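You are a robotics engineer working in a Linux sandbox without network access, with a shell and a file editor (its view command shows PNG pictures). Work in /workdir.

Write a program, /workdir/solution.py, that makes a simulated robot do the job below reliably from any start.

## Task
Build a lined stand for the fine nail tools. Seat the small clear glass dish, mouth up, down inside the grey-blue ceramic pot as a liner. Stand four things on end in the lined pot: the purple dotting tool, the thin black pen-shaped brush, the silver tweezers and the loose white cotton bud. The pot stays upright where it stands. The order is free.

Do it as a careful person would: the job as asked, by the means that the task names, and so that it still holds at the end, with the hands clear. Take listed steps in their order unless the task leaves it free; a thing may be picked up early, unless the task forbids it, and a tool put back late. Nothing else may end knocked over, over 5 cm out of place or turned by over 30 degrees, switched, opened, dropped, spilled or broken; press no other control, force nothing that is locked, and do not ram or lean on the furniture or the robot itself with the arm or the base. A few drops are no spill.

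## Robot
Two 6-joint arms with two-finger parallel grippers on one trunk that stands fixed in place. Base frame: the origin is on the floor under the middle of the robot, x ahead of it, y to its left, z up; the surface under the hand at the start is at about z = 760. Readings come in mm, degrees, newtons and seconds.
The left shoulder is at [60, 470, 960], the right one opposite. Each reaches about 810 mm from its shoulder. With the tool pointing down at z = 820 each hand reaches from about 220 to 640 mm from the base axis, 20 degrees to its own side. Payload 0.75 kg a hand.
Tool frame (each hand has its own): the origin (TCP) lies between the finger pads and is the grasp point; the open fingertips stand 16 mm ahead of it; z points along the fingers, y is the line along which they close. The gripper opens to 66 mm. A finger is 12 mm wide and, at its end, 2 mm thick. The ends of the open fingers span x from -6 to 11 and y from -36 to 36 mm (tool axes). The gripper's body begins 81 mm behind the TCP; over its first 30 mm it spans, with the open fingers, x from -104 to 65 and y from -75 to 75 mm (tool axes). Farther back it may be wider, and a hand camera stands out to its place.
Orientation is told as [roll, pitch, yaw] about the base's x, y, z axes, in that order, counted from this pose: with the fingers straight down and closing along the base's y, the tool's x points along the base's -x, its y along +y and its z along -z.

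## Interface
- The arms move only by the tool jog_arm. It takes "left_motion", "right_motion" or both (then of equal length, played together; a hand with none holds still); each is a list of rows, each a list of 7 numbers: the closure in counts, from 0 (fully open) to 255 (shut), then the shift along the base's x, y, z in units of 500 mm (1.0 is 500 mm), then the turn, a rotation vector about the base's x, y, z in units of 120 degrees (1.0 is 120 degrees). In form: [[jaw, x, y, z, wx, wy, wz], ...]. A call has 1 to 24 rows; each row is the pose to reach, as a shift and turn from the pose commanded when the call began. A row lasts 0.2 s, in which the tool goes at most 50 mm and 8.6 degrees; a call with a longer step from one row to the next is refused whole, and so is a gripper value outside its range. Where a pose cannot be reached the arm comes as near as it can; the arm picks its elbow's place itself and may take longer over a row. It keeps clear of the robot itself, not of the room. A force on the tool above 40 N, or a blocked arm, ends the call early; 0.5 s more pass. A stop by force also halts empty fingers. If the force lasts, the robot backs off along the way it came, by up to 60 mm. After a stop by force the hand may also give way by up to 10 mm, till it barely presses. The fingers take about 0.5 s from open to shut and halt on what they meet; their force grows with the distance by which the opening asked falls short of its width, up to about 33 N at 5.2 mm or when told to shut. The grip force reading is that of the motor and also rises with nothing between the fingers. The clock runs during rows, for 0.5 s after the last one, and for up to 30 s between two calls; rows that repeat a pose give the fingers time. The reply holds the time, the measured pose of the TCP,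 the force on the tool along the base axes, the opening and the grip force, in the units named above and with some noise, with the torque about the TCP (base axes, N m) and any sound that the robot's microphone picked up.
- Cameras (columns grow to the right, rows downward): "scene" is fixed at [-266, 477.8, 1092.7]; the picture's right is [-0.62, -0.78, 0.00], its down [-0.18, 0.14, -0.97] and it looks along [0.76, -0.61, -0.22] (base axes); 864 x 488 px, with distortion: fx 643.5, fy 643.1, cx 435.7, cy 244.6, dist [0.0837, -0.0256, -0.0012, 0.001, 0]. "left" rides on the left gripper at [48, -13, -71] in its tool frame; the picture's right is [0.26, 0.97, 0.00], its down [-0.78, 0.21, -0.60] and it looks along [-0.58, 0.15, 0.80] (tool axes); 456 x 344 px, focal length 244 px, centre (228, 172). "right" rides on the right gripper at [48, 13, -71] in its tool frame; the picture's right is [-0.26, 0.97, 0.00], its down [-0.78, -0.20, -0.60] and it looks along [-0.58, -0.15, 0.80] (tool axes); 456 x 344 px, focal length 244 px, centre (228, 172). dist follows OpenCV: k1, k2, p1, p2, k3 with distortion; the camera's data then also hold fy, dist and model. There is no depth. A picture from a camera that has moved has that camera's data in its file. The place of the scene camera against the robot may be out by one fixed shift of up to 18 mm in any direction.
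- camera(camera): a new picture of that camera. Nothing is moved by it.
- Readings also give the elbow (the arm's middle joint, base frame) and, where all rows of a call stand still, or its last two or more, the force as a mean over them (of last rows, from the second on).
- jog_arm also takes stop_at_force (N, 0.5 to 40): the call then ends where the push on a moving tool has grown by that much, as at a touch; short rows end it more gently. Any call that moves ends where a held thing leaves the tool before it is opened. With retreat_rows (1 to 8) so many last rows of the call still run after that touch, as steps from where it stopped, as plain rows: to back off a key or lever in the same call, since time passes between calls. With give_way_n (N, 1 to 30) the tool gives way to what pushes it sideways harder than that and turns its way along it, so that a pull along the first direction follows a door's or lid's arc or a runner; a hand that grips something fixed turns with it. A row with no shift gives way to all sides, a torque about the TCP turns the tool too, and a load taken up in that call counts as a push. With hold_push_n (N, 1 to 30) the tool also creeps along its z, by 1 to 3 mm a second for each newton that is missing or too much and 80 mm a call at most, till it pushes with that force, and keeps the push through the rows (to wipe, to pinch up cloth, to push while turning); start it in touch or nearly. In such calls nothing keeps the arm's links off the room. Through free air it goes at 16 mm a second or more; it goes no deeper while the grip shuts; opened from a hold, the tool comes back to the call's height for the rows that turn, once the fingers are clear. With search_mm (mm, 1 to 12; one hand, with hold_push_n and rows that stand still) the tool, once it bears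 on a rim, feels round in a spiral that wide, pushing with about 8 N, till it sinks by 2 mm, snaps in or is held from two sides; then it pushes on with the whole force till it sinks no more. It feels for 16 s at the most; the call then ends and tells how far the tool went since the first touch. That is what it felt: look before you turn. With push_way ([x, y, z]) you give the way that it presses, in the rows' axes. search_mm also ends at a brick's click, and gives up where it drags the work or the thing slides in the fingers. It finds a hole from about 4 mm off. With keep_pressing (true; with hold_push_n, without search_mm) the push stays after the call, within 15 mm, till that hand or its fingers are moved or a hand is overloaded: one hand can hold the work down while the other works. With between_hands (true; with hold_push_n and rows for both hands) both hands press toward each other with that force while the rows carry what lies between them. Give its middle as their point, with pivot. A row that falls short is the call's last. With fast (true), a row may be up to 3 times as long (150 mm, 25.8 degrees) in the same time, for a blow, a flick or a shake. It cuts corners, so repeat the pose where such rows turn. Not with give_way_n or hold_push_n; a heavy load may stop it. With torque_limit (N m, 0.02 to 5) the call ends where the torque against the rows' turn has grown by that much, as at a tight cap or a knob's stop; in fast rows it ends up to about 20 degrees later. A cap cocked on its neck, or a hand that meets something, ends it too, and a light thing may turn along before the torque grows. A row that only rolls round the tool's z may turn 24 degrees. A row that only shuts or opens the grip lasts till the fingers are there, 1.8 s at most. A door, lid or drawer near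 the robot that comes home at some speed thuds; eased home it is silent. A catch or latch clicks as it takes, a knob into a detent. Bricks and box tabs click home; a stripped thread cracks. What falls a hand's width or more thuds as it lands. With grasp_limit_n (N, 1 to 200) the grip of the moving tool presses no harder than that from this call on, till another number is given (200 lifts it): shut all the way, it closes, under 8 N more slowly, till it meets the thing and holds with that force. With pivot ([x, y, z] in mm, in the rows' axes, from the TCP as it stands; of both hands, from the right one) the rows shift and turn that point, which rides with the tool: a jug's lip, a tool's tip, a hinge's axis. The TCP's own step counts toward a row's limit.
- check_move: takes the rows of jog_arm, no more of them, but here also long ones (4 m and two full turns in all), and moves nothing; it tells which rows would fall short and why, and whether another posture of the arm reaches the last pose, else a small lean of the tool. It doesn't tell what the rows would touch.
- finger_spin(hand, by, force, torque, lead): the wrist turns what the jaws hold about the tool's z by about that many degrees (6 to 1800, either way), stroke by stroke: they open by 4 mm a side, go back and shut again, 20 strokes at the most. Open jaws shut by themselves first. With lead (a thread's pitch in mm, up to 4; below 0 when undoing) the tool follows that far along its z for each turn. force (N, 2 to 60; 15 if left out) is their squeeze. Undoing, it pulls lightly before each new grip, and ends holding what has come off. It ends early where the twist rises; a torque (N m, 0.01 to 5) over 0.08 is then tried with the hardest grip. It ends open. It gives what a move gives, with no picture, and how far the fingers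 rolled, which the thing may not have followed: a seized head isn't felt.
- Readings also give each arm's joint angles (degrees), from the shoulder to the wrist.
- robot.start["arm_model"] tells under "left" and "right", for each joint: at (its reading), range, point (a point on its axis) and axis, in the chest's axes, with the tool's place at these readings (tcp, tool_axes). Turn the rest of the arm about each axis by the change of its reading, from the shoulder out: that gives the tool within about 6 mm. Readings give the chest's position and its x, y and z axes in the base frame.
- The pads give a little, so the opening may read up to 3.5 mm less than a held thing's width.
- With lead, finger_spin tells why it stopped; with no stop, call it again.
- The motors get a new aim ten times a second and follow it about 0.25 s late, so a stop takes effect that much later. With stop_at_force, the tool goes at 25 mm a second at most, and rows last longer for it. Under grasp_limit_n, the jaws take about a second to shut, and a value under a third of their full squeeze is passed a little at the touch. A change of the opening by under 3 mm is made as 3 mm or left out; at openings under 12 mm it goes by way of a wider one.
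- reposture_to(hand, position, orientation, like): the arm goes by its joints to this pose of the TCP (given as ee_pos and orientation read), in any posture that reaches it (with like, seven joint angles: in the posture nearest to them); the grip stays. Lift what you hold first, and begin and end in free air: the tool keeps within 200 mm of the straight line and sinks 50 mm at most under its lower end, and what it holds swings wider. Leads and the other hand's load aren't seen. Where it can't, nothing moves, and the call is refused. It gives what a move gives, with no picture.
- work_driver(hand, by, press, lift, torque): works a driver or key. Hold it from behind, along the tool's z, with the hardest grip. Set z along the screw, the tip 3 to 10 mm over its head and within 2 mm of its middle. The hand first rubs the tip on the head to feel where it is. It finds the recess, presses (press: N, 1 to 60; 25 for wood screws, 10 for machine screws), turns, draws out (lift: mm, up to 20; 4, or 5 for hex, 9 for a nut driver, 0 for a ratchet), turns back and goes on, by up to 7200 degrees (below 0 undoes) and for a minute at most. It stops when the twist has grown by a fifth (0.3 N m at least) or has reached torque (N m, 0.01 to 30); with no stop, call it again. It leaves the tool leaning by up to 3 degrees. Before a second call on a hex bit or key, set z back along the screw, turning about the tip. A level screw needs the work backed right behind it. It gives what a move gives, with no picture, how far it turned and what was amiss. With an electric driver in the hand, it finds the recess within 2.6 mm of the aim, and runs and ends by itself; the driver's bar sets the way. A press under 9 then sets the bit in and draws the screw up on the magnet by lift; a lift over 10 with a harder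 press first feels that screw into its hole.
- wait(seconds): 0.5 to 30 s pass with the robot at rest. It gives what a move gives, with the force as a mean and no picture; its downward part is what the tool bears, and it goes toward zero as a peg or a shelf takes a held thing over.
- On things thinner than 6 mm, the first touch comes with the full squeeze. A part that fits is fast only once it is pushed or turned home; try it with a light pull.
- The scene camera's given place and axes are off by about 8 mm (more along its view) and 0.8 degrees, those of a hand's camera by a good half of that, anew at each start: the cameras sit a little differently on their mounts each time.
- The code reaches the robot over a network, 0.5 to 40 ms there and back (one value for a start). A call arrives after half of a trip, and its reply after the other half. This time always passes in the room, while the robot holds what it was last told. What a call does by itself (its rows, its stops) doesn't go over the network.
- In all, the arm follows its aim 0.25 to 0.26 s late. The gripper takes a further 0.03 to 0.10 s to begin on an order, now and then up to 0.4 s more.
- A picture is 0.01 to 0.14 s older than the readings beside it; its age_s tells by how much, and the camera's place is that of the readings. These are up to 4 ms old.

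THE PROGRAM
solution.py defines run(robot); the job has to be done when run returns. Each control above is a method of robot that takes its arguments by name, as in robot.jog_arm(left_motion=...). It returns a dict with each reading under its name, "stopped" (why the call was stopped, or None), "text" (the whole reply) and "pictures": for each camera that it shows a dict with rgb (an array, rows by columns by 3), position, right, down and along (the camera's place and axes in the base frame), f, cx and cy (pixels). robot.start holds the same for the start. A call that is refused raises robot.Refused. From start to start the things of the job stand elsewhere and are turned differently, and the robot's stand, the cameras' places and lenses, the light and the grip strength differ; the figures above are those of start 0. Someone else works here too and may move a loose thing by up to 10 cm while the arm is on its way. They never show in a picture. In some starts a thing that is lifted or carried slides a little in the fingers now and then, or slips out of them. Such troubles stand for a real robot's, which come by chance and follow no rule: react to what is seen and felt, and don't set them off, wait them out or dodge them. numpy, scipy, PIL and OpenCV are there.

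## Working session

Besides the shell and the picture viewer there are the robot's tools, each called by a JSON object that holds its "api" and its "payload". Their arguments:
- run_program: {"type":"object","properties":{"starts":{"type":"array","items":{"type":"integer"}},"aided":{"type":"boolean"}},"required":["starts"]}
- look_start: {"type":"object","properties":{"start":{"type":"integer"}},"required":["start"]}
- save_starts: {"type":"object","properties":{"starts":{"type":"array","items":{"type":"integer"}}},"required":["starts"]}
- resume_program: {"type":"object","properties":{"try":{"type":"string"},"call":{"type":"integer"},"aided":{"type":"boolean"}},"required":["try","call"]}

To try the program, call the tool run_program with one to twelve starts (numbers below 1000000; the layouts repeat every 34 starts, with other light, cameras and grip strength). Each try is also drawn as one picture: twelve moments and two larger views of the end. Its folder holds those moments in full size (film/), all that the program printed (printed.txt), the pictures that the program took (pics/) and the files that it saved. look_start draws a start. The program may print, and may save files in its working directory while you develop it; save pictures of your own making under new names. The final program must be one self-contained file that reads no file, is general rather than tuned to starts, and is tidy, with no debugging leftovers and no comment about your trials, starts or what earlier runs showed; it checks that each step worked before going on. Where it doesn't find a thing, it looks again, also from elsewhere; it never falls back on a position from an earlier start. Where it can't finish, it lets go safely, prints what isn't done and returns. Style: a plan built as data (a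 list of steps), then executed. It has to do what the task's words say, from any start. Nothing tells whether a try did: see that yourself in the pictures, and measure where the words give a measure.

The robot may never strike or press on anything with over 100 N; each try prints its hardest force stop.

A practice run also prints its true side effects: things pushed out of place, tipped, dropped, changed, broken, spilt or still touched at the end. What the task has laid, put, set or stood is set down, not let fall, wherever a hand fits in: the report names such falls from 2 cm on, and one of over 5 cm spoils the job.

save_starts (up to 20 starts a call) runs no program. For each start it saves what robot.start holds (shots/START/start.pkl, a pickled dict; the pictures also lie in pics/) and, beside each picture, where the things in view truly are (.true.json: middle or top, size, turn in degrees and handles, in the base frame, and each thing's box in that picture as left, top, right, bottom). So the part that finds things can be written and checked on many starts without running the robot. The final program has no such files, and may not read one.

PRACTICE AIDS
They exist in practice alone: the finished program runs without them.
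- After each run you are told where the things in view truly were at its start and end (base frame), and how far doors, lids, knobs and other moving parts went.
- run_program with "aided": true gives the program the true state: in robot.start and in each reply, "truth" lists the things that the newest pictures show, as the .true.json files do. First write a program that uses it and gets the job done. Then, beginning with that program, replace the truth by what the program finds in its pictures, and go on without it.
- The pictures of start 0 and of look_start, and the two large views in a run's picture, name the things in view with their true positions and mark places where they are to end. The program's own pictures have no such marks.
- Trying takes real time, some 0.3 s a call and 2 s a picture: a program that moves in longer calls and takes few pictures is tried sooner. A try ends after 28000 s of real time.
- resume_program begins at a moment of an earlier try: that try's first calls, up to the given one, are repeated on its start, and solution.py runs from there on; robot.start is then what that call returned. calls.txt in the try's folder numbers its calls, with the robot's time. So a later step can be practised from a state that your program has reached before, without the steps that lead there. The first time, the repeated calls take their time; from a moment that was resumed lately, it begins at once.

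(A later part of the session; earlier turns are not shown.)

{"api": "run_program", "payload": {"starts": [170000,173401,176802,180203,183605,187008,190410,193815,197221,200626,204029,207433]}}

```text
start 170000: the program ran to its end; ended at 451 s after 254 calls; force stops 0; side effects: none; picture: runs/033_start170000/film.png
truly, at the start (base frame, mm): glass dish middle [457.0, -33.0, 774.0], turned -80.0 degrees; tool pot middle [449.0, 83.0, 795.0], turned -166.0 degrees; dotting tool middle [383.0, 157.0, 764.0], turned -90.0 degrees; clean-up brush middle [340.0, 168.0, 764.0], turned -90.0 degrees; decal tweezers middle [398.0, -104.0, 765.0], turned -73.0 degrees; cotton bud middle [340.0, 10.0, 762.0], turned 0.0 degrees; tweezers arm middle [401.0, -97.0, 764.0], turned to -0.0 degrees (shut 0.0, open 4.0); practice nail on the grey stand middle [533.0, 215.0, 778.0], turned -78.0 degrees; practice nail on the white stand middle [540.0, 270.0, 778.0], turned -95.0 degrees; polish brush cap middle [555.0, -155.0, 798.0], turned -115.0 degrees; polish brush cap middle [565.0, -215.0, 798.0], turned -101.0 degrees; silver stamping polish middle [555.0, -65.0, 785.0], turned -80.0 degrees; practice nail on the pink stand middle [550.0, 355.0, 777.0], turned -86.0 degrees; blue stamping polish middle [555.0, -155.0, 783.0], turned -115.0 degrees; practice nail on the black stand middle [600.0, 275.0, 778.0], turned -104.0 degrees; white stamping polish middle [565.0, -215.0, 783.0], turned -101.0 degrees
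truly, at the end (base frame, mm): tool pot middle [449.0, 83.0, 795.0], turned -166.0 degrees; dotting tool middle [455.0, 81.0, 835.0], turned 12.0 degrees; clean-up brush middle [470.0, 74.0, 829.0], turned 12.0 degrees; cotton bud middle [458.0, 68.0, 806.0], turned -81.0 degrees; polish brush cap middle [570.0, -280.0, 798.0], turned -59.0 degrees; practice nail on the yellow stand middle [555.0, 415.0, 777.0], turned -68.0 degrees; practice nail on the pink stand middle [550.0, 355.0, 777.0], turned -86.0 degrees; polish brush cap middle [565.0, -215.0, 798.0], turned -101.0 degrees; practice nail on the white stand middle [540.0, 270.0, 778.0], turned -95.0 degrees; gel polish bottle middle [570.0, -280.0, 783.0], turned -59.0 degrees; practice nail on the grey stand middle [533.0, 215.0, 778.0], turned -78.0 degrees; polish brush cap middle [555.0, -155.0, 798.0], turned -115.0 degrees; practice nail on the green stand middle [610.0, 355.0, 777.0], turned -77.0 degrees; practice nail on the purple stand middle [622.0, 418.0, 777.0], turned -98.0 degrees; practice nail on the black stand middle [600.0, 275.0, 778.0], turned -104.0 degrees; blue stamping polish middle [555.0, -155.0, 783.0], turned -115.0 degrees
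truly, parts that move: tweezers arm turns from 0 (shut) to 4 (open) degrees: -0 at the start, -0 to 4.2 on the way, -0 at the end; jelly stamper head slides from 0 (shut) to 4 (open) mm: -0 at the start, -0 to -0 on the way, -0 at the end; mixer power key slides from 0 (shut) to 2 (open) mm: -0 at the start, -0 to -0 on the way, -0 at the end
Done: the lined pot holds all four things.

start 173401: the program ran to its end; ended at 454 s after 252 calls; force stops 0; side effects: none; picture: runs/033_start173401/film.png
truly, at the start (base frame, mm): glass dish middle [377.0, 9.0, 774.0], turned 12.0 degrees; tool pot middle [440.0, 104.0, 795.0], turned 92.0 degrees; dotting tool middle [383.0, 157.0, 764.0], turned -90.0 degrees; clean-up brush middle [340.0, 167.0, 764.0], turned -90.0 degrees; decal tweezers middle [308.0, -152.0, 765.0], turned -98.0 degrees; cotton bud middle [340.0, 10.0, 762.0], turned 0.0 degrees; tweezers arm middle [314.0, -146.0, 764.0], turned to -0.0 degrees (shut 0.0, open 4.0); polish brush cap middle [555.0, -155.0, 798.0], turned -115.0 degrees; polish brush cap middle [565.0, -215.0, 798.0], turned -101.0 degrees; blue stamping polish middle [555.0, -155.0, 783.0], turned -115.0 degrees; silver stamping polish middle [555.0, -65.0, 785.0], turned -80.0 degrees; white stamping polish middle [565.0, -215.0, 783.0], turned -101.0 degrees; polish brush cap middle [570.0, -280.0, 798.0], turned -59.0 degrees; polish brush cap middle [625.0, -160.0, 798.0], turned -87.0 degrees; practice nail on the grey stand middle [533.0, 215.0, 778.0], turned -78.0 degrees; gel polish bottle middle [570.0, -280.0, 783.0], turned -59.0 degrees
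truly, at the end (base frame, mm): tool pot middle [441.0, 103.0, 795.0], turned 92.0 degrees; dotting tool middle [460.0, 111.0, 827.0], turned -33.0 degrees; clean-up brush middle [462.0, 94.0, 829.0], turned 42.0 degrees; decal tweezers middle [457.0, 100.0, 820.0], turned 13.0 degrees; polish brush cap middle [570.0, -280.0, 798.0], turned -59.0 degrees; practice nail on the white stand middle [540.0, 270.0, 778.0], turned -95.0 degrees; polish brush cap middle [565.0, -215.0, 798.0], turned -101.0 degrees; gel polish bottle middle [570.0, -280.0, 783.0], turned -59.0 degrees; practice nail on the grey stand middle [533.0, 215.0, 778.0], turned -78.0 degrees; tweezers arm middle [453.0, 104.0, 815.0], turned to -0.0 degrees (shut 0.0, open 4.0); white stamping polish middle [565.0, -215.0, 783.0], turned -101.0 degrees; polish brush cap middle [555.0, -155.0, 798.0], turned -115.0 degrees; practice nail on the black stand middle [600.0, 275.0, 778.0], turned -104.0 degrees; polish brush cap middle [635.0, -220.0, 798.0], turned -73.0 degrees; blue stamping polish middle [555.0, -155.0, 783.0], turned -115.0 degrees
truly, parts that move: tweezers arm turns from 0 (shut) to 4 (open) degrees: -0 at the start, -0 to 4.2 on the way, -0 at the end; jelly stamper head slides from 0 (shut) to 4 (open) mm: -0 at the start, -0 to -0 on the way, -0 at the end; sticky roll turns from 0 (shut) to 360 (open) degrees: -0 at the start, -0 to -0 on the way, -0 at the end
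Done: the lined pot holds all four things.

start 176802: the program ran to its end; ended at 560 s after 318 calls; force stops 1, the hardest at 40 N; side effects: none; picture: runs/033_start176802/film.png
truly, at the start (base frame, mm): glass dish middle [358.0, -10.0, 774.0], turned -23.0 degrees; tool pot middle [503.0, 107.0, 795.0], turned 96.0 degrees; dotting tool middle [433.0, 157.0, 764.0], turned -90.0 degrees; clean-up brush middle [390.0, 168.0, 764.0], turned -90.0 degrees; decal tweezers middle [491.0, -174.0, 765.0], turned -56.0 degrees; cotton bud middle [390.0, 10.0, 762.0], turned 0.0 degrees; tweezers arm middle [491.0, -166.0, 764.0], turned to -0.0 degrees (shut 0.0, open 4.0); polish brush cap middle [605.0, -155.0, 798.0], turned -115.0 degrees; polish brush cap middle [615.0, -215.0, 798.0], turned -101.0 degrees; practice nail on the grey stand middle [583.0, 215.0, 778.0], turned -78.0 degrees; blue stamping polish middle [605.0, -155.0, 783.0], turned -115.0 degrees; silver stamping polish middle [605.0, -65.0, 785.0], turned -80.0 degrees; practice nail on the white stand middle [590.0, 270.0, 778.0], turned -95.0 degrees; white stamping polish middle [615.0, -215.0, 783.0], turned -101.0 degrees; polish brush cap middle [620.0, -280.0, 798.0], turned -59.0 degrees; polish brush cap middle [675.0, -160.0, 798.0], turned -87.0 degrees
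truly, at the end (base frame, mm): tool pot middle [505.0, 105.0, 795.0], turned 94.0 degrees; dotting tool middle [519.0, 98.0, 833.0], turned -3.0 degrees; clean-up brush middle [527.0, 98.0, 833.0], turned 13.0 degrees; decal tweezers middle [522.0, 105.0, 821.0], turned 4.0 degrees; polish brush cap middle [620.0, -280.0, 798.0], turned -59.0 degrees; polish brush cap middle [615.0, -215.0, 798.0], turned -101.0 degrees; gel polish bottle middle [620.0, -280.0, 783.0], turned -59.0 degrees; tweezers arm middle [519.0, 110.0, 816.0], turned to -0.0 degrees (shut 0.0, open 4.0); practice nail on the grey stand middle [583.0, 215.0, 778.0], turned -78.0 degrees
truly, parts that move: tweezers arm turns from 0 (shut) to 4 (open) degrees: -0 at the start, -0 to 4.2 on the way, -0 at the end; jelly stamper head slides from 0 (shut) to 4 (open) mm: -0 at the start, -0 to -0 on the way, -0 at the end; sticky roll turns from 0 (shut) to 360 (open) degrees: -0 at the start, -0 to -0 on the way, -0 at the end
Trouble: the left arm was stopped: stopped in row 1 (left hand): the force on the tool passed its limit at 40 N (the readings are from after the stop); the commanded pose is now the measured one
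Done: the lined pot holds all four things.

start 180203: the program ran to its end; ended at 496 s after 283 calls; force stops 0; side effects: none; picture: runs/033_start180203/film.png
truly, at the start (base frame, mm): glass dish middle [503.0, -22.0, 774.0], turned 134.0 degrees; tool pot middle [493.0, 74.0, 795.0], turned -54.0 degrees; dotting tool middle [433.0, 107.0, 764.0], turned -90.0 degrees; clean-up brush middle [390.0, 117.0, 764.0], turned -90.0 degrees; decal tweezers middle [425.0, -144.0, 765.0], turned 40.0 degrees; cotton bud middle [390.0, -40.0, 762.0], turned 0.0 degrees; tweezers arm middle [417.0, -145.0, 764.0], turned to -0.0 degrees (shut 0.0, open 4.0); polish brush cap middle [605.0, -205.0, 798.0], turned -115.0 degrees; practice nail on the grey stand middle [583.0, 165.0, 778.0], turned -78.0 degrees
truly, at the end (base frame, mm): tool pot middle [493.0, 74.0, 795.0], turned -54.0 degrees; dotting tool middle [506.0, 76.0, 830.0], turned 11.0 degrees; clean-up brush middle [513.0, 65.0, 829.0], turned 14.0 degrees; decal tweezers middle [512.0, 74.0, 822.0], turned 0.0 degrees; polish brush cap middle [620.0, -330.0, 798.0], turned -59.0 degrees; polish brush cap middle [615.0, -265.0, 798.0], turned -101.0 degrees; gel polish bottle middle [620.0, -330.0, 783.0], turned -59.0 degrees; polish brush cap middle [605.0, -205.0, 798.0], turned -115.0 degrees; white stamping polish middle [615.0, -265.0, 783.0], turned -101.0 degrees; practice nail on the white stand middle [590.0, 220.0, 778.0], turned -95.0 degrees
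truly, parts that move: tweezers arm turns from 0 (shut) to 4 (open) degrees: -0 at the start, -0 to 4.2 on the way, -0 at the end; jelly stamper head slides from 0 (shut) to 4 (open) mm: -0 at the start, -0 to -0 on the way, -0 at the end; sticky roll turns from 0 (shut) to 360 (open) degrees: -0 at the start, -0 to -0 on the way, -0 at the end
The cotton bud is hard to see in the pot, but it is nowhere on the table.
Done: the lined pot holds all four things.

start 183605: the program ran to its end; ended at 442 s after 252 calls; force stops 0; side effects: none; picture: runs/033_start183605/film.png
truly, at the start (base frame, mm): glass dish middle [311.0, -24.0, 774.0], turned -165.0 degrees; tool pot middle [408.0, 45.0, 795.0], turned -177.0 degrees; dotting tool middle [383.0, 157.0, 764.0], turned -90.0 degrees; clean-up brush middle [340.0, 168.0, 764.0], turned -90.0 degrees; decal tweezers middle [462.0, -107.0, 765.0], turned 69.0 degrees; cotton bud middle [340.0, 10.0, 762.0], turned 0.0 degrees; tweezers arm middle [455.0, -111.0, 764.0], turned to -0.0 degrees (shut 0.0, open 4.0); polish brush cap middle [555.0, -155.0, 798.0], turned -115.0 degrees; polish brush cap middle [565.0, -215.0, 798.0], turned -101.0 degrees; blue stamping polish middle [555.0, -155.0, 783.0], turned -115.0 degrees; silver stamping polish middle [555.0, -65.0, 785.0], turned -80.0 degrees; polish brush cap middle [570.0, -280.0, 798.0], turned -59.0 degrees; white stamping polish middle [565.0, -215.0, 783.0], turned -101.0 degrees; polish brush cap middle [625.0, -160.0, 798.0], turned -87.0 degrees; gel polish bottle middle [570.0, -280.0, 783.0], turned -59.0 degrees; polish brush cap middle [635.0, -220.0, 798.0], turned -73.0 degrees
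truly, at the end (base frame, mm): tool pot middle [408.0, 45.0, 795.0], turned -177.0 degrees; dotting tool middle [421.0, 46.0, 832.0], turned -2.0 degrees; clean-up brush middle [431.0, 36.0, 833.0], turned 15.0 degrees; decal tweezers middle [424.0, 48.0, 821.0], turned -169.0 degrees; polish brush cap middle [570.0, -280.0, 798.0], turned -59.0 degrees; practice nail on the white stand middle [540.0, 270.0, 778.0], turned -95.0 degrees; polish brush cap middle [565.0, -215.0, 798.0], turned -101.0 degrees; gel polish bottle middle [570.0, -280.0, 783.0], turned -59.0 degrees; practice nail on the grey stand middle [533.0, 215.0, 778.0], turned -78.0 degrees; white stamping polish middle [565.0, -215.0, 783.0], turned -101.0 degrees; polish brush cap middle [555.0, -155.0, 798.0], turned -115.0 degrees; practice nail on the black stand middle [600.0, 275.0, 778.0], turned -104.0 degrees; polish brush cap middle [635.0, -220.0, 798.0], turned -73.0 degrees; blue stamping polish middle [555.0, -155.0, 783.0], turned -115.0 degrees
truly, parts that move: tweezers arm turns from 0 (shut) to 4 (open) degrees: -0 at the start, -0 to 4.2 on the way, -0 at the end; jelly stamper head slides from 0 (shut) to 4 (open) mm: -0 at the start, -0 to -0 on the way, -0 at the end
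Done: the lined pot holds all four things.

start 187008: the program ran to its end; ended at 531 s after 303 calls; force stops 0; side effects: none; picture: runs/033_start187008/film.png
truly, at the start (base frame, mm): glass dish middle [441.0, -85.0, 774.0], turned 13.0 degrees; tool pot middle [433.0, 133.0, 795.0], turned 177.0 degrees; dotting tool middle [383.0, 157.0, 764.0], turned -90.0 degrees; clean-up brush middle [340.0, 167.0, 764.0], turned -90.0 degrees; decal tweezers middle [363.0, -158.0, 765.0], turned -176.0 degrees; cotton bud middle [340.0, 10.0, 762.0], turned 0.0 degrees; tweezers arm middle [370.0, -162.0, 764.0], turned to -0.0 degrees (shut 0.0, open 4.0); polish brush cap middle [555.0, -155.0, 798.0], turned -115.0 degrees; polish brush cap middle [565.0, -215.0, 798.0], turned -101.0 degrees; practice nail on the grey stand middle [533.0, 215.0, 778.0], turned -78.0 degrees; blue stamping polish middle [555.0, -155.0, 783.0], turned -115.0 degrees; silver stamping polish middle [555.0, -65.0, 785.0], turned -80.0 degrees; practice nail on the white stand middle [540.0, 270.0, 778.0], turned -95.0 degrees; polish brush cap middle [570.0, -280.0, 798.0], turned -59.0 degrees; white stamping polish middle [565.0, -215.0, 783.0], turned -101.0 degrees; polish brush cap middle [625.0, -160.0, 798.0], turned -87.0 degrees
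truly, at the end (base frame, mm): glass dish middle [428.0, 134.0, 780.0], turned 11.0 degrees; tool pot middle [433.0, 133.0, 795.0], turned 177.0 degrees; dotting tool middle [446.0, 133.0, 830.0], turned -11.0 degrees; clean-up brush middle [453.0, 126.0, 828.0], turned -12.0 degrees; decal tweezers middle [452.0, 134.0, 822.0], turned -4.0 degrees; practice nail on the pink stand middle [550.0, 355.0, 777.0], turned -86.0 degrees; practice nail on the yellow stand middle [555.0, 415.0, 777.0], turned -68.0 degrees; tweezers arm middle [448.0, 139.0, 817.0], turned to -0.0 degrees (shut 0.0, open 4.0); polish brush cap middle [570.0, -280.0, 798.0], turned -59.0 degrees; practice nail on the white stand middle [540.0, 270.0, 778.0], turned -95.0 degrees; polish brush cap middle [565.0, -215.0, 798.0], turned -101.0 degrees; gel polish bottle middle [570.0, -280.0, 783.0], turned -59.0 degrees; practice nail on the grey stand middle [533.0, 215.0, 778.0], turned -78.0 degrees; practice nail on the green stand middle [610.0, 355.0, 777.0], turned -77.0 degrees; practice nail on the purple stand middle [622.0, 418.0, 777.0], turned -98.0 degrees; white stamping polish middle [565.0, -215.0, 783.0], turned -101.0 degrees
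truly, parts that move: tweezers arm turns from 0 (shut) to 4 (open) degrees: -0 at the start, -0 to 4.2 on the way, -0 at the end; jelly stamper head slides from 0 (shut) to 4 (open) mm: -0 at the start, -0 to -0 on the way, -0 at the end; sticky roll turns from 0 (shut) to 360 (open) degrees: -0 at the start, -0 to -0 on the way, -0 at the end
Done: the lined pot holds all four things.

start 190410: the program ran to its end; ended at 445 s after 251 calls; force stops 0; side effects: none; picture: runs/033_start190410/film.png
truly, at the start (base frame, mm): glass dish middle [455.0, 14.0, 774.0], turned -177.0 degrees; tool pot middle [447.0, 148.0, 795.0], turned 139.0 degrees; dotting tool middle [383.0, 157.0, 764.0], turned -90.0 degrees; clean-up brush middle [340.0, 167.0, 764.0], turned -90.0 degrees; decal tweezers middle [287.0, -46.0, 765.0], turned -51.0 degrees; cotton bud middle [340.0, 10.0, 762.0], turned 0.0 degrees; tweezers arm middle [287.0, -37.0, 764.0], turned to -0.0 degrees (shut 0.0, open 4.0); polish brush cap middle [555.0, -155.0, 798.0], turned -115.0 degrees; silver stamping polish middle [555.0, -65.0, 785.0], turned -80.0 degrees; practice nail on the white stand middle [540.0, 270.0, 778.0], turned -95.0 degrees; blue stamping polish middle [555.0, -155.0, 783.0], turned -115.0 degrees; practice nail on the pink stand middle [550.0, 355.0, 777.0], turned -86.0 degrees; practice nail on the grey stand middle [533.0, 215.0, 778.0], turned -78.0 degrees; polish brush cap middle [565.0, -215.0, 798.0], turned -101.0 degrees; practice nail on the yellow stand middle [555.0, 415.0, 777.0], turned -68.0 degrees; polish brush cap middle [625.0, -160.0, 798.0], turned -87.0 degrees
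truly, at the end (base frame, mm): glass dish middle [443.0, 151.0, 780.0], turned -168.0 degrees; tool pot middle [447.0, 148.0, 795.0], turned 139.0 degrees; dotting tool middle [461.0, 142.0, 829.0], turned -60.0 degrees; clean-up brush middle [466.0, 135.0, 830.0], turned -29.0 degrees; decal tweezers middle [466.0, 147.0, 818.0], turned -26.0 degrees; cotton bud middle [463.0, 154.0, 807.0], turned -41.0 degrees; practice nail on the yellow stand middle [555.0, 415.0, 777.0], turned -68.0 degrees; practice nail on the pink stand middle [550.0, 355.0, 777.0], turned -86.0 degrees; polish brush cap middle [570.0, -280.0, 798.0], turned -59.0 degrees; tweezers arm middle [459.0, 149.0, 816.0], turned to -0.0 degrees (shut 0.0, open 4.0); practice nail on the white stand middle [540.0, 270.0, 778.0], turned -95.0 degrees; gel polish bottle middle [570.0, -280.0, 783.0], turned -59.0 degrees; practice nail on the grey stand middle [533.0, 215.0, 778.0], turned -78.0 degrees; practice nail on the green stand middle [610.0, 355.0, 777.0], turned -77.0 degrees; practice nail on the purple stand middle [622.0, 418.0, 777.0], turned -98.0 degrees; practice nail on the black stand middle [600.0, 275.0, 778.0], turned -104.0 degrees
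truly, parts that move: tweezers arm turns from 0 (shut) to 4 (open) degrees: -0 at the start, -0 to 4.2 on the way, -0 at the end; jelly stamper head slides from 0 (shut) to 4 (open) mm: -0 at the start, -0 to -0 on the way, -0 at the end; dispenser lid turns from 0 (shut) to 125 (open) degrees: 0 at the start, 0 to 0 on the way, 0 at the end; mixer power key slides from 0 (shut) to 2 (open) mm: -0 at the start, -0 to -0 on the way, -0 at the end
Done: the lined pot holds all four things.

start 193815: the program ran to its end; ended at 453 s after 257 calls; force stops 0; side effects: none; picture: runs/033_start193815/film.png
truly, at the start (base frame, mm): glass dish middle [397.0, 20.0, 774.0], turned -127.0 degrees; tool pot middle [457.0, 131.0, 795.0], turned 37.0 degrees; dotting tool middle [383.0, 157.0, 764.0], turned -90.0 degrees; clean-up brush middle [340.0, 167.0, 764.0], turned -90.0 degrees; decal tweezers middle [451.0, -157.0, 765.0], turned -38.0 degrees; cotton bud middle [340.0, 10.0, 762.0], turned 0.0 degrees; tweezers arm middle [450.0, -149.0, 764.0], turned to -0.0 degrees (shut 0.0, open 4.0); polish brush cap middle [555.0, -155.0, 798.0], turned -115.0 degrees; silver stamping polish middle [555.0, -65.0, 785.0], turned -80.0 degrees; polish brush cap middle [565.0, -215.0, 798.0], turned -101.0 degrees; blue stamping polish middle [555.0, -155.0, 783.0], turned -115.0 degrees; white stamping polish middle [565.0, -215.0, 783.0], turned -101.0 degrees; polish brush cap middle [625.0, -160.0, 798.0], turned -87.0 degrees; polish brush cap middle [570.0, -280.0, 798.0], turned -59.0 degrees; polish brush cap middle [635.0, -220.0, 798.0], turned -73.0 degrees; black stamping polish middle [625.0, -160.0, 783.0], turned -87.0 degrees
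truly, at the end (base frame, mm): tool pot middle [457.0, 131.0, 795.0], turned 37.0 degrees; dotting tool middle [471.0, 129.0, 830.0], turned -12.0 degrees; clean-up brush middle [478.0, 124.0, 828.0], turned -19.0 degrees; decal tweezers middle [476.0, 132.0, 822.0], turned 9.0 degrees; practice nail on the pink stand middle [550.0, 355.0, 777.0], turned -86.0 degrees; practice nail on the yellow stand middle [555.0, 415.0, 777.0], turned -68.0 degrees; polish brush cap middle [570.0, -280.0, 798.0], turned -59.0 degrees; practice nail on the white stand middle [540.0, 270.0, 778.0], turned -95.0 degrees; tweezers arm middle [472.0, 137.0, 817.0], turned to -0.0 degrees (shut 0.0, open 4.0); polish brush cap middle [565.0, -215.0, 798.0], turned -101.0 degrees; gel polish bottle middle [570.0, -280.0, 783.0], turned -59.0 degrees; practice nail on the grey stand middle [533.0, 215.0, 778.0], turned -78.0 degrees; practice nail on the green stand middle [610.0, 355.0, 777.0], turned -77.0 degrees; white stamping polish middle [565.0, -215.0, 783.0], turned -101.0 degrees; practice nail on the black stand middle [600.0, 275.0, 778.0], turned -104.0 degrees; polish brush cap middle [555.0, -155.0, 798.0], turned -115.0 degrees
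truly, parts that move: tweezers arm turns from 0 (shut) to 4 (open) degrees: -0 at the start, -0 to 4.2 on the way, -0 at the end; jelly stamper head slides from 0 (shut) to 4 (open) mm: -0 at the start, -0 to -0 on the way, -0 at the end
Done: the lined pot holds all four things.

start 197221: the program ran to its end; ended at 439 s after 249 calls; force stops 0; side effects: none; picture: runs/033_start197221/film.png
truly, at the start (base frame, mm): glass dish middle [458.0, -15.0, 774.0], turned -11.0 degrees; tool pot middle [488.0, 72.0, 795.0], turned -176.0 degrees; dotting tool middle [433.0, 107.0, 764.0], turned -90.0 degrees; clean-up brush middle [390.0, 118.0, 764.0], turned -90.0 degrees; decal tweezers middle [407.0, -147.0, 765.0], turned -1.0 degrees; cotton bud middle [390.0, -40.0, 762.0], turned 0.0 degrees; tweezers arm middle [401.0, -142.0, 764.0], turned to -0.0 degrees (shut 0.0, open 4.0); polish brush cap middle [605.0, -205.0, 798.0], turned -115.0 degrees; silver stamping polish middle [605.0, -115.0, 785.0], turned -80.0 degrees; blue stamping polish middle [605.0, -205.0, 783.0], turned -115.0 degrees; practice nail on the grey stand middle [583.0, 165.0, 778.0], turned -78.0 degrees; polish brush cap middle [615.0, -265.0, 798.0], turned -101.0 degrees; practice nail on the white stand middle [590.0, 220.0, 778.0], turned -95.0 degrees; white stamping polish middle [615.0, -265.0, 783.0], turned -101.0 degrees; polish brush cap middle [620.0, -330.0, 798.0], turned -59.0 degrees; polish brush cap middle [675.0, -210.0, 798.0], turned -87.0 degrees
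truly, at the end (base frame, mm): tool pot middle [488.0, 72.0, 795.0], turned -173.0 degrees; dotting tool middle [500.0, 67.0, 831.0], turned -17.0 degrees; clean-up brush middle [509.0, 66.0, 828.0], turned 33.0 degrees; decal tweezers middle [507.0, 70.0, 822.0], turned 14.0 degrees; cotton bud middle [505.0, 64.0, 808.0], turned -32.0 degrees; polish brush cap middle [620.0, -330.0, 798.0], turned -59.0 degrees; polish brush cap middle [615.0, -265.0, 798.0], turned -101.0 degrees; practice nail on the yellow stand middle [605.0, 365.0, 777.0], turned -68.0 degrees; gel polish bottle middle [620.0, -330.0, 783.0], turned -59.0 degrees; practice nail on the pink stand middle [600.0, 305.0, 777.0], turned -86.0 degrees; white stamping polish middle [615.0, -265.0, 783.0], turned -101.0 degrees; practice nail on the white stand middle [590.0, 220.0, 778.0], turned -95.0 degrees
truly, parts that move: tweezers arm turns from 0 (shut) to 4 (open) degrees: -0 at the start, -0 to 4.2 on the way, -0 at the end; jelly stamper head slides from 0 (shut) to 4 (open) mm: -0 at the start, -0 to -0 on the way, -0 at the end; sticky roll turns from 0 (shut) to 360 (open) degrees: -0 at the start, -0 to -0 on the way, -0 at the end; dispenser lid turns from 0 (shut) to 125 (open) degrees: 0 at the start, 0 to 0 on the way, 0 at the end
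Done: the lined pot holds all four things.

start 200626: the program ran to its end; ended at 521 s after 294 calls; force stops 0; side effects: none; picture: runs/033_start200626/film.png
truly, at the start (base frame, mm): glass dish middle [443.0, -24.0, 774.0], turned 3.0 degrees; tool pot middle [451.0, 90.0, 795.0], turned -25.0 degrees; dotting tool middle [383.0, 57.0, 764.0], turned -90.0 degrees; clean-up brush middle [340.0, 68.0, 764.0], turned -90.0 degrees; decal tweezers middle [394.0, -179.0, 765.0], turned -35.0 degrees; cotton bud middle [340.0, -90.0, 762.0], turned 0.0 degrees; practice nail on the white stand middle [540.0, 170.0, 778.0], turned -95.0 degrees; practice nail on the grey stand middle [533.0, 115.0, 778.0], turned -78.0 degrees; practice nail on the pink stand middle [550.0, 255.0, 777.0], turned -86.0 degrees; practice nail on the yellow stand middle [555.0, 315.0, 777.0], turned -68.0 degrees; practice nail on the black stand middle [600.0, 175.0, 778.0], turned -104.0 degrees; tweezers arm middle [391.0, -172.0, 764.0], turned to -0.0 degrees (shut 0.0, open 4.0); practice nail on the green stand middle [610.0, 255.0, 777.0], turned -77.0 degrees; jelly stamper head middle [670.0, 165.0, 813.0], slid to -0.0 (shut 0.0, open 4.0); practice nail on the purple stand middle [622.0, 318.0, 777.0], turned -98.0 degrees; jelly stamper middle [670.0, 165.0, 784.0], turned -90.0 degrees
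truly, at the end (base frame, mm): glass dish middle [454.0, 85.0, 780.0], turned -176.0 degrees; tool pot middle [452.0, 89.0, 795.0], turned -26.0 degrees; dotting tool middle [467.0, 89.0, 832.0], turned 13.0 degrees; clean-up brush middle [474.0, 82.0, 832.0], turned 18.0 degrees; decal tweezers middle [473.0, 89.0, 824.0], turned 15.0 degrees; cotton bud middle [468.0, 85.0, 809.0], turned -79.0 degrees; polish brush cap middle [570.0, -380.0, 798.0], turned -59.0 degrees; polish brush cap middle [565.0, -315.0, 798.0], turned -101.0 degrees; polish brush cap middle [555.0, -255.0, 798.0], turned -115.0 degrees; gel polish bottle middle [570.0, -380.0, 783.0], turned -59.0 degrees; white stamping polish middle [565.0, -315.0, 783.0], turned -101.0 degrees; blue stamping polish middle [555.0, -255.0, 783.0], turned -115.0 degrees; polish brush cap middle [635.0, -320.0, 798.0], turned -73.0 degrees; polish brush cap middle [625.0, -260.0, 798.0], turned -87.0 degrees; tweezers arm middle [469.0, 93.0, 819.0], turned to -0.0 degrees (shut 0.0, open 4.0); top coat bottle middle [635.0, -320.0, 783.0], turned -73.0 degrees
truly, parts that move: tweezers arm turns from 0 (shut) to 4 (open) degrees: -0 at the start, -0 to 4.2 on the way, -0 at the end; jelly stamper head slides from 0 (shut) to 4 (open) mm: -0 at the start, -0 to -0 on the way, -0 at the end; sticky roll turns from 0 (shut) to 360 (open) degrees: -0 at the start, -0 to -0 on the way, -0 at the end
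Done: the lined pot holds all four things.

start 204029: the program ran to its end; ended at 474 s after 273 calls; force stops 0; side effects: none; picture: runs/033_start204029/film.png
truly, at the start (base frame, mm): glass dish middle [423.0, -146.0, 774.0], turned 152.0 degrees; tool pot middle [486.0, 106.0, 795.0], turned 9.0 degrees; dotting tool middle [433.0, 107.0, 764.0], turned -90.0 degrees; clean-up brush middle [390.0, 118.0, 764.0], turned -90.0 degrees; decal tweezers middle [494.0, -153.0, 765.0], turned -93.0 degrees; cotton bud middle [390.0, -40.0, 762.0], turned 0.0 degrees; tweezers arm middle [500.0, -147.0, 764.0], turned to -0.0 degrees (shut 0.0, open 4.0); polish brush cap middle [605.0, -205.0, 798.0], turned -115.0 degrees; practice nail on the grey stand middle [583.0, 165.0, 778.0], turned -78.0 degrees; practice nail on the white stand middle [590.0, 220.0, 778.0], turned -95.0 degrees; polish brush cap middle [615.0, -265.0, 798.0], turned -101.0 degrees; silver stamping polish middle [605.0, -115.0, 785.0], turned -80.0 degrees; blue stamping polish middle [605.0, -205.0, 783.0], turned -115.0 degrees; white stamping polish middle [615.0, -265.0, 783.0], turned -101.0 degrees; polish brush cap middle [620.0, -330.0, 798.0], turned -59.0 degrees; practice nail on the pink stand middle [600.0, 305.0, 777.0], turned -86.0 degrees
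truly, at the end (base frame, mm): glass dish middle [488.0, 101.0, 780.0], turned 136.0 degrees; tool pot middle [486.0, 106.0, 795.0], turned 7.0 degrees; dotting tool middle [497.0, 110.0, 833.0], turned -6.0 degrees; clean-up brush middle [509.0, 100.0, 831.0], turned 11.0 degrees; decal tweezers middle [502.0, 113.0, 822.0], turned -154.0 degrees; polish brush cap middle [620.0, -330.0, 798.0], turned -59.0 degrees; polish brush cap middle [615.0, -265.0, 798.0], turned -101.0 degrees; gel polish bottle middle [620.0, -330.0, 783.0], turned -59.0 degrees; practice nail on the yellow stand middle [605.0, 365.0, 777.0], turned -68.0 degrees; polish brush cap middle [605.0, -205.0, 798.0], turned -115.0 degrees; practice nail on the pink stand middle [600.0, 305.0, 777.0], turned -86.0 degrees; tweezers arm middle [507.0, 110.0, 827.0], turned to -0.0 degrees (shut 0.0, open 4.0); white stamping polish middle [615.0, -265.0, 783.0], turned -101.0 degrees; blue stamping polish middle [605.0, -205.0, 783.0], turned -115.0 degrees; practice nail on the white stand middle [590.0, 220.0, 778.0], turned -95.0 degrees
truly, parts that move: tweezers arm turns from 0 (shut) to 4 (open) degrees: -0 at the start, -0 to 4.2 on the way, -0 at the end; jelly stamper head slides from 0 (shut) to 4 (open) mm: -0 at the start, -0 to -0 on the way, -0 at the end; sticky roll turns from 0 (shut) to 360 (open) degrees: -0 at the start, -0 to -0 on the way, -0 at the end
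Done: the lined pot holds all four things.

start 207433: the program ran to its end; ended at 517 s after 301 calls; force stops 0; side effects: none; picture: runs/033_start207433/film.png
truly, at the start (base frame, mm): glass dish middle [466.0, 26.0, 774.0], turned 102.0 degrees; tool pot middle [453.0, 144.0, 795.0], turned -38.0 degrees; dotting tool middle [383.0, 107.0, 764.0], turned -90.0 degrees; clean-up brush middle [340.0, 117.0, 764.0], turned -90.0 degrees; decal tweezers middle [402.0, -180.0, 765.0], turned 95.0 degrees; cotton bud middle [340.0, -40.0, 762.0], turned 0.0 degrees; tweezers arm middle [398.0, -187.0, 764.0], turned to -0.0 degrees (shut 0.0, open 4.0); polish brush cap middle [555.0, -205.0, 798.0], turned -115.0 degrees; silver stamping polish middle [555.0, -115.0, 785.0], turned -80.0 degrees; polish brush cap middle [565.0, -265.0, 798.0], turned -101.0 degrees; blue stamping polish middle [555.0, -205.0, 783.0], turned -115.0 degrees; polish brush cap middle [625.0, -210.0, 798.0], turned -87.0 degrees; white stamping polish middle [565.0, -265.0, 783.0], turned -101.0 degrees; polish brush cap middle [570.0, -330.0, 798.0], turned -59.0 degrees; practice nail on the grey stand middle [533.0, 165.0, 778.0], turned -78.0 degrees; polish brush cap middle [635.0, -270.0, 798.0], turned -73.0 degrees
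truly, at the end (base frame, mm): tool pot middle [453.0, 144.0, 795.0], turned -38.0 degrees; dotting tool middle [466.0, 139.0, 831.0], turned 12.0 degrees; clean-up brush middle [472.0, 132.0, 829.0], turned -20.0 degrees; decal tweezers middle [471.0, 145.0, 820.0], turned -25.0 degrees; cotton bud middle [465.0, 141.0, 806.0], turned -25.0 degrees; polish brush cap middle [570.0, -330.0, 798.0], turned -59.0 degrees; practice nail on the yellow stand middle [555.0, 365.0, 777.0], turned -68.0 degrees; tweezers arm middle [466.0, 149.0, 817.0], turned to -0.0 degrees (shut 0.0, open 4.0); practice nail on the pink stand middle [550.0, 305.0, 777.0], turned -86.0 degrees; gel polish bottle middle [570.0, -330.0, 783.0], turned -59.0 degrees; practice nail on the white stand middle [540.0, 220.0, 778.0], turned -95.0 degrees; practice nail on the purple stand middle [622.0, 368.0, 777.0], turned -98.0 degrees; practice nail on the green stand middle [610.0, 305.0, 777.0], turned -77.0 degrees; practice nail on the grey stand middle [533.0, 165.0, 778.0], turned -78.0 degrees; practice nail on the black stand middle [600.0, 225.0, 778.0], turned -104.0 degrees
truly, parts that move: tweezers arm turns from 0 (shut) to 4 (open) degrees: -0 at the start, -0 to 4.2 on the way, -0 at the end; jelly stamper head slides from 0 (shut) to 4 (open) mm: -0 at the start, -0 to -0 on the way, -0 at the end; sticky roll turns from 0 (shut) to 360 (open) degrees: -0 at the start, -0 to -0 on the way, -0 at the end; dispenser lid turns from 0 (shut) to 125 (open) degrees: 0 at the start, 0 to 0 on the way, 0 at the end
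Done: the lined pot holds all four things.
```

```bash
cd /workdir; cmp solution.py /tmp/final_v2.py && echo same; python3 /tmp/crop.py /tmp/a.png 033_start{170000,173401,176802,180203,183605,187008}; python3 /tmp/crop.py /tmp/b.png 033_start{190410,193815,197221,200626,204029,207433}; ls; cat /tmp/crop.py
```

```text
same
dev
pics
runs
shots
solution.py
src
start0
import sys,glob,json,cv2,numpy as np
sys.path.insert(0,'dev')
from load import montage
def pot_of(start):
    for f in glob.glob(f'shots/{start%34}/pics/*.true.json'):
        d=json.load(open(f))
        d=d if isinstance(d,list) else d.get('things',d)
        for t in d:
            if 'pot' in t['name']:
                return np.array(t['centre'],float)
def crops(run):
    start=int(run.split('start')[1]); pot=pot_of(start)
    fs=sorted(glob.glob(f'runs/{run}/pics/*.png'))[21:]
    nums=[int(f.split('/')[-1][:3]) for f in fs]
    out=[]; prev=False
    for k,f in enumerate(fs):
        j=json.load(open(f[:-3]+'json'))
        o=np.array(j['position']);A=np.c_[j['right'],j['down'],j['along']]
        top=np.array([pot[0],pot[1],835.])
        l=(top-o)@A; px=np.array([j['cx'],j['cy']])+j['f']*l[:2]/l[2]
        after=k>=3 and nums[k-1]-nums[k-2]<=3 and nums[k-2]-nums[k-3]<=3 and 7<=nums[k]-nums[k-1]<=11 and f[-8:]==fs[k-1][-8:]
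        into=k>=1 and (17<=nums[k]-nums[k-1]<=34 and k+1<len(fs) and 3<=nums[k+1]-nums[k]<=5 and f[-8:]==fs[k+1][-8:] and nums[k+2]-nums[k+1]>=3 if k+2<len(fs) else False) and np.abs(l[:2]/l[2]).max()<0.7 and l[2]<230
        into=into or (prev and k>=1); prev=into and not prev
        if not(after or into): continue
        im=cv2.imread(f)[...,::-1]
        if after:
            mid=top+[0,0,10]; half=78
        else: mid=top-[0,0,20]; half=50
        l=(mid-o)@A; px=np.array([j['cx'],j['cy']])+j['f']*l[:2]/l[2]; h=half*j['f']/l[2]
        S=230
        M=np.array([[2*h/S,0,px[0]-h],[0,2*h/S,px[1]-h]])
        c=cv2.warpAffine(im,M,(S,S),flags=cv2.INTER_CUBIC|cv2.WARP_INVERSE_MAP)
        if after: c=c[::-1,::-1].copy()
        c=(255*(c/255.)**0.8).astype(np.uint8)
        cv2.putText(c,f'{start} {nums[k]}',(4,14),0,0.5,(255,255,0),1)
        out.append((after,c))
    a=[c for t,c in out if t][-4:]; b=[c for t,c in out if not t][:2]
    blank=np.zeros((230,230,3),np.uint8)
    return (b+[blank]*2)[:2]+(a+[blank]*4)[:4]
if __name__=='__main__':
    montage(sum((crops(r) for r in sys.argv[2:]),[]),6,sys.argv[1])
```

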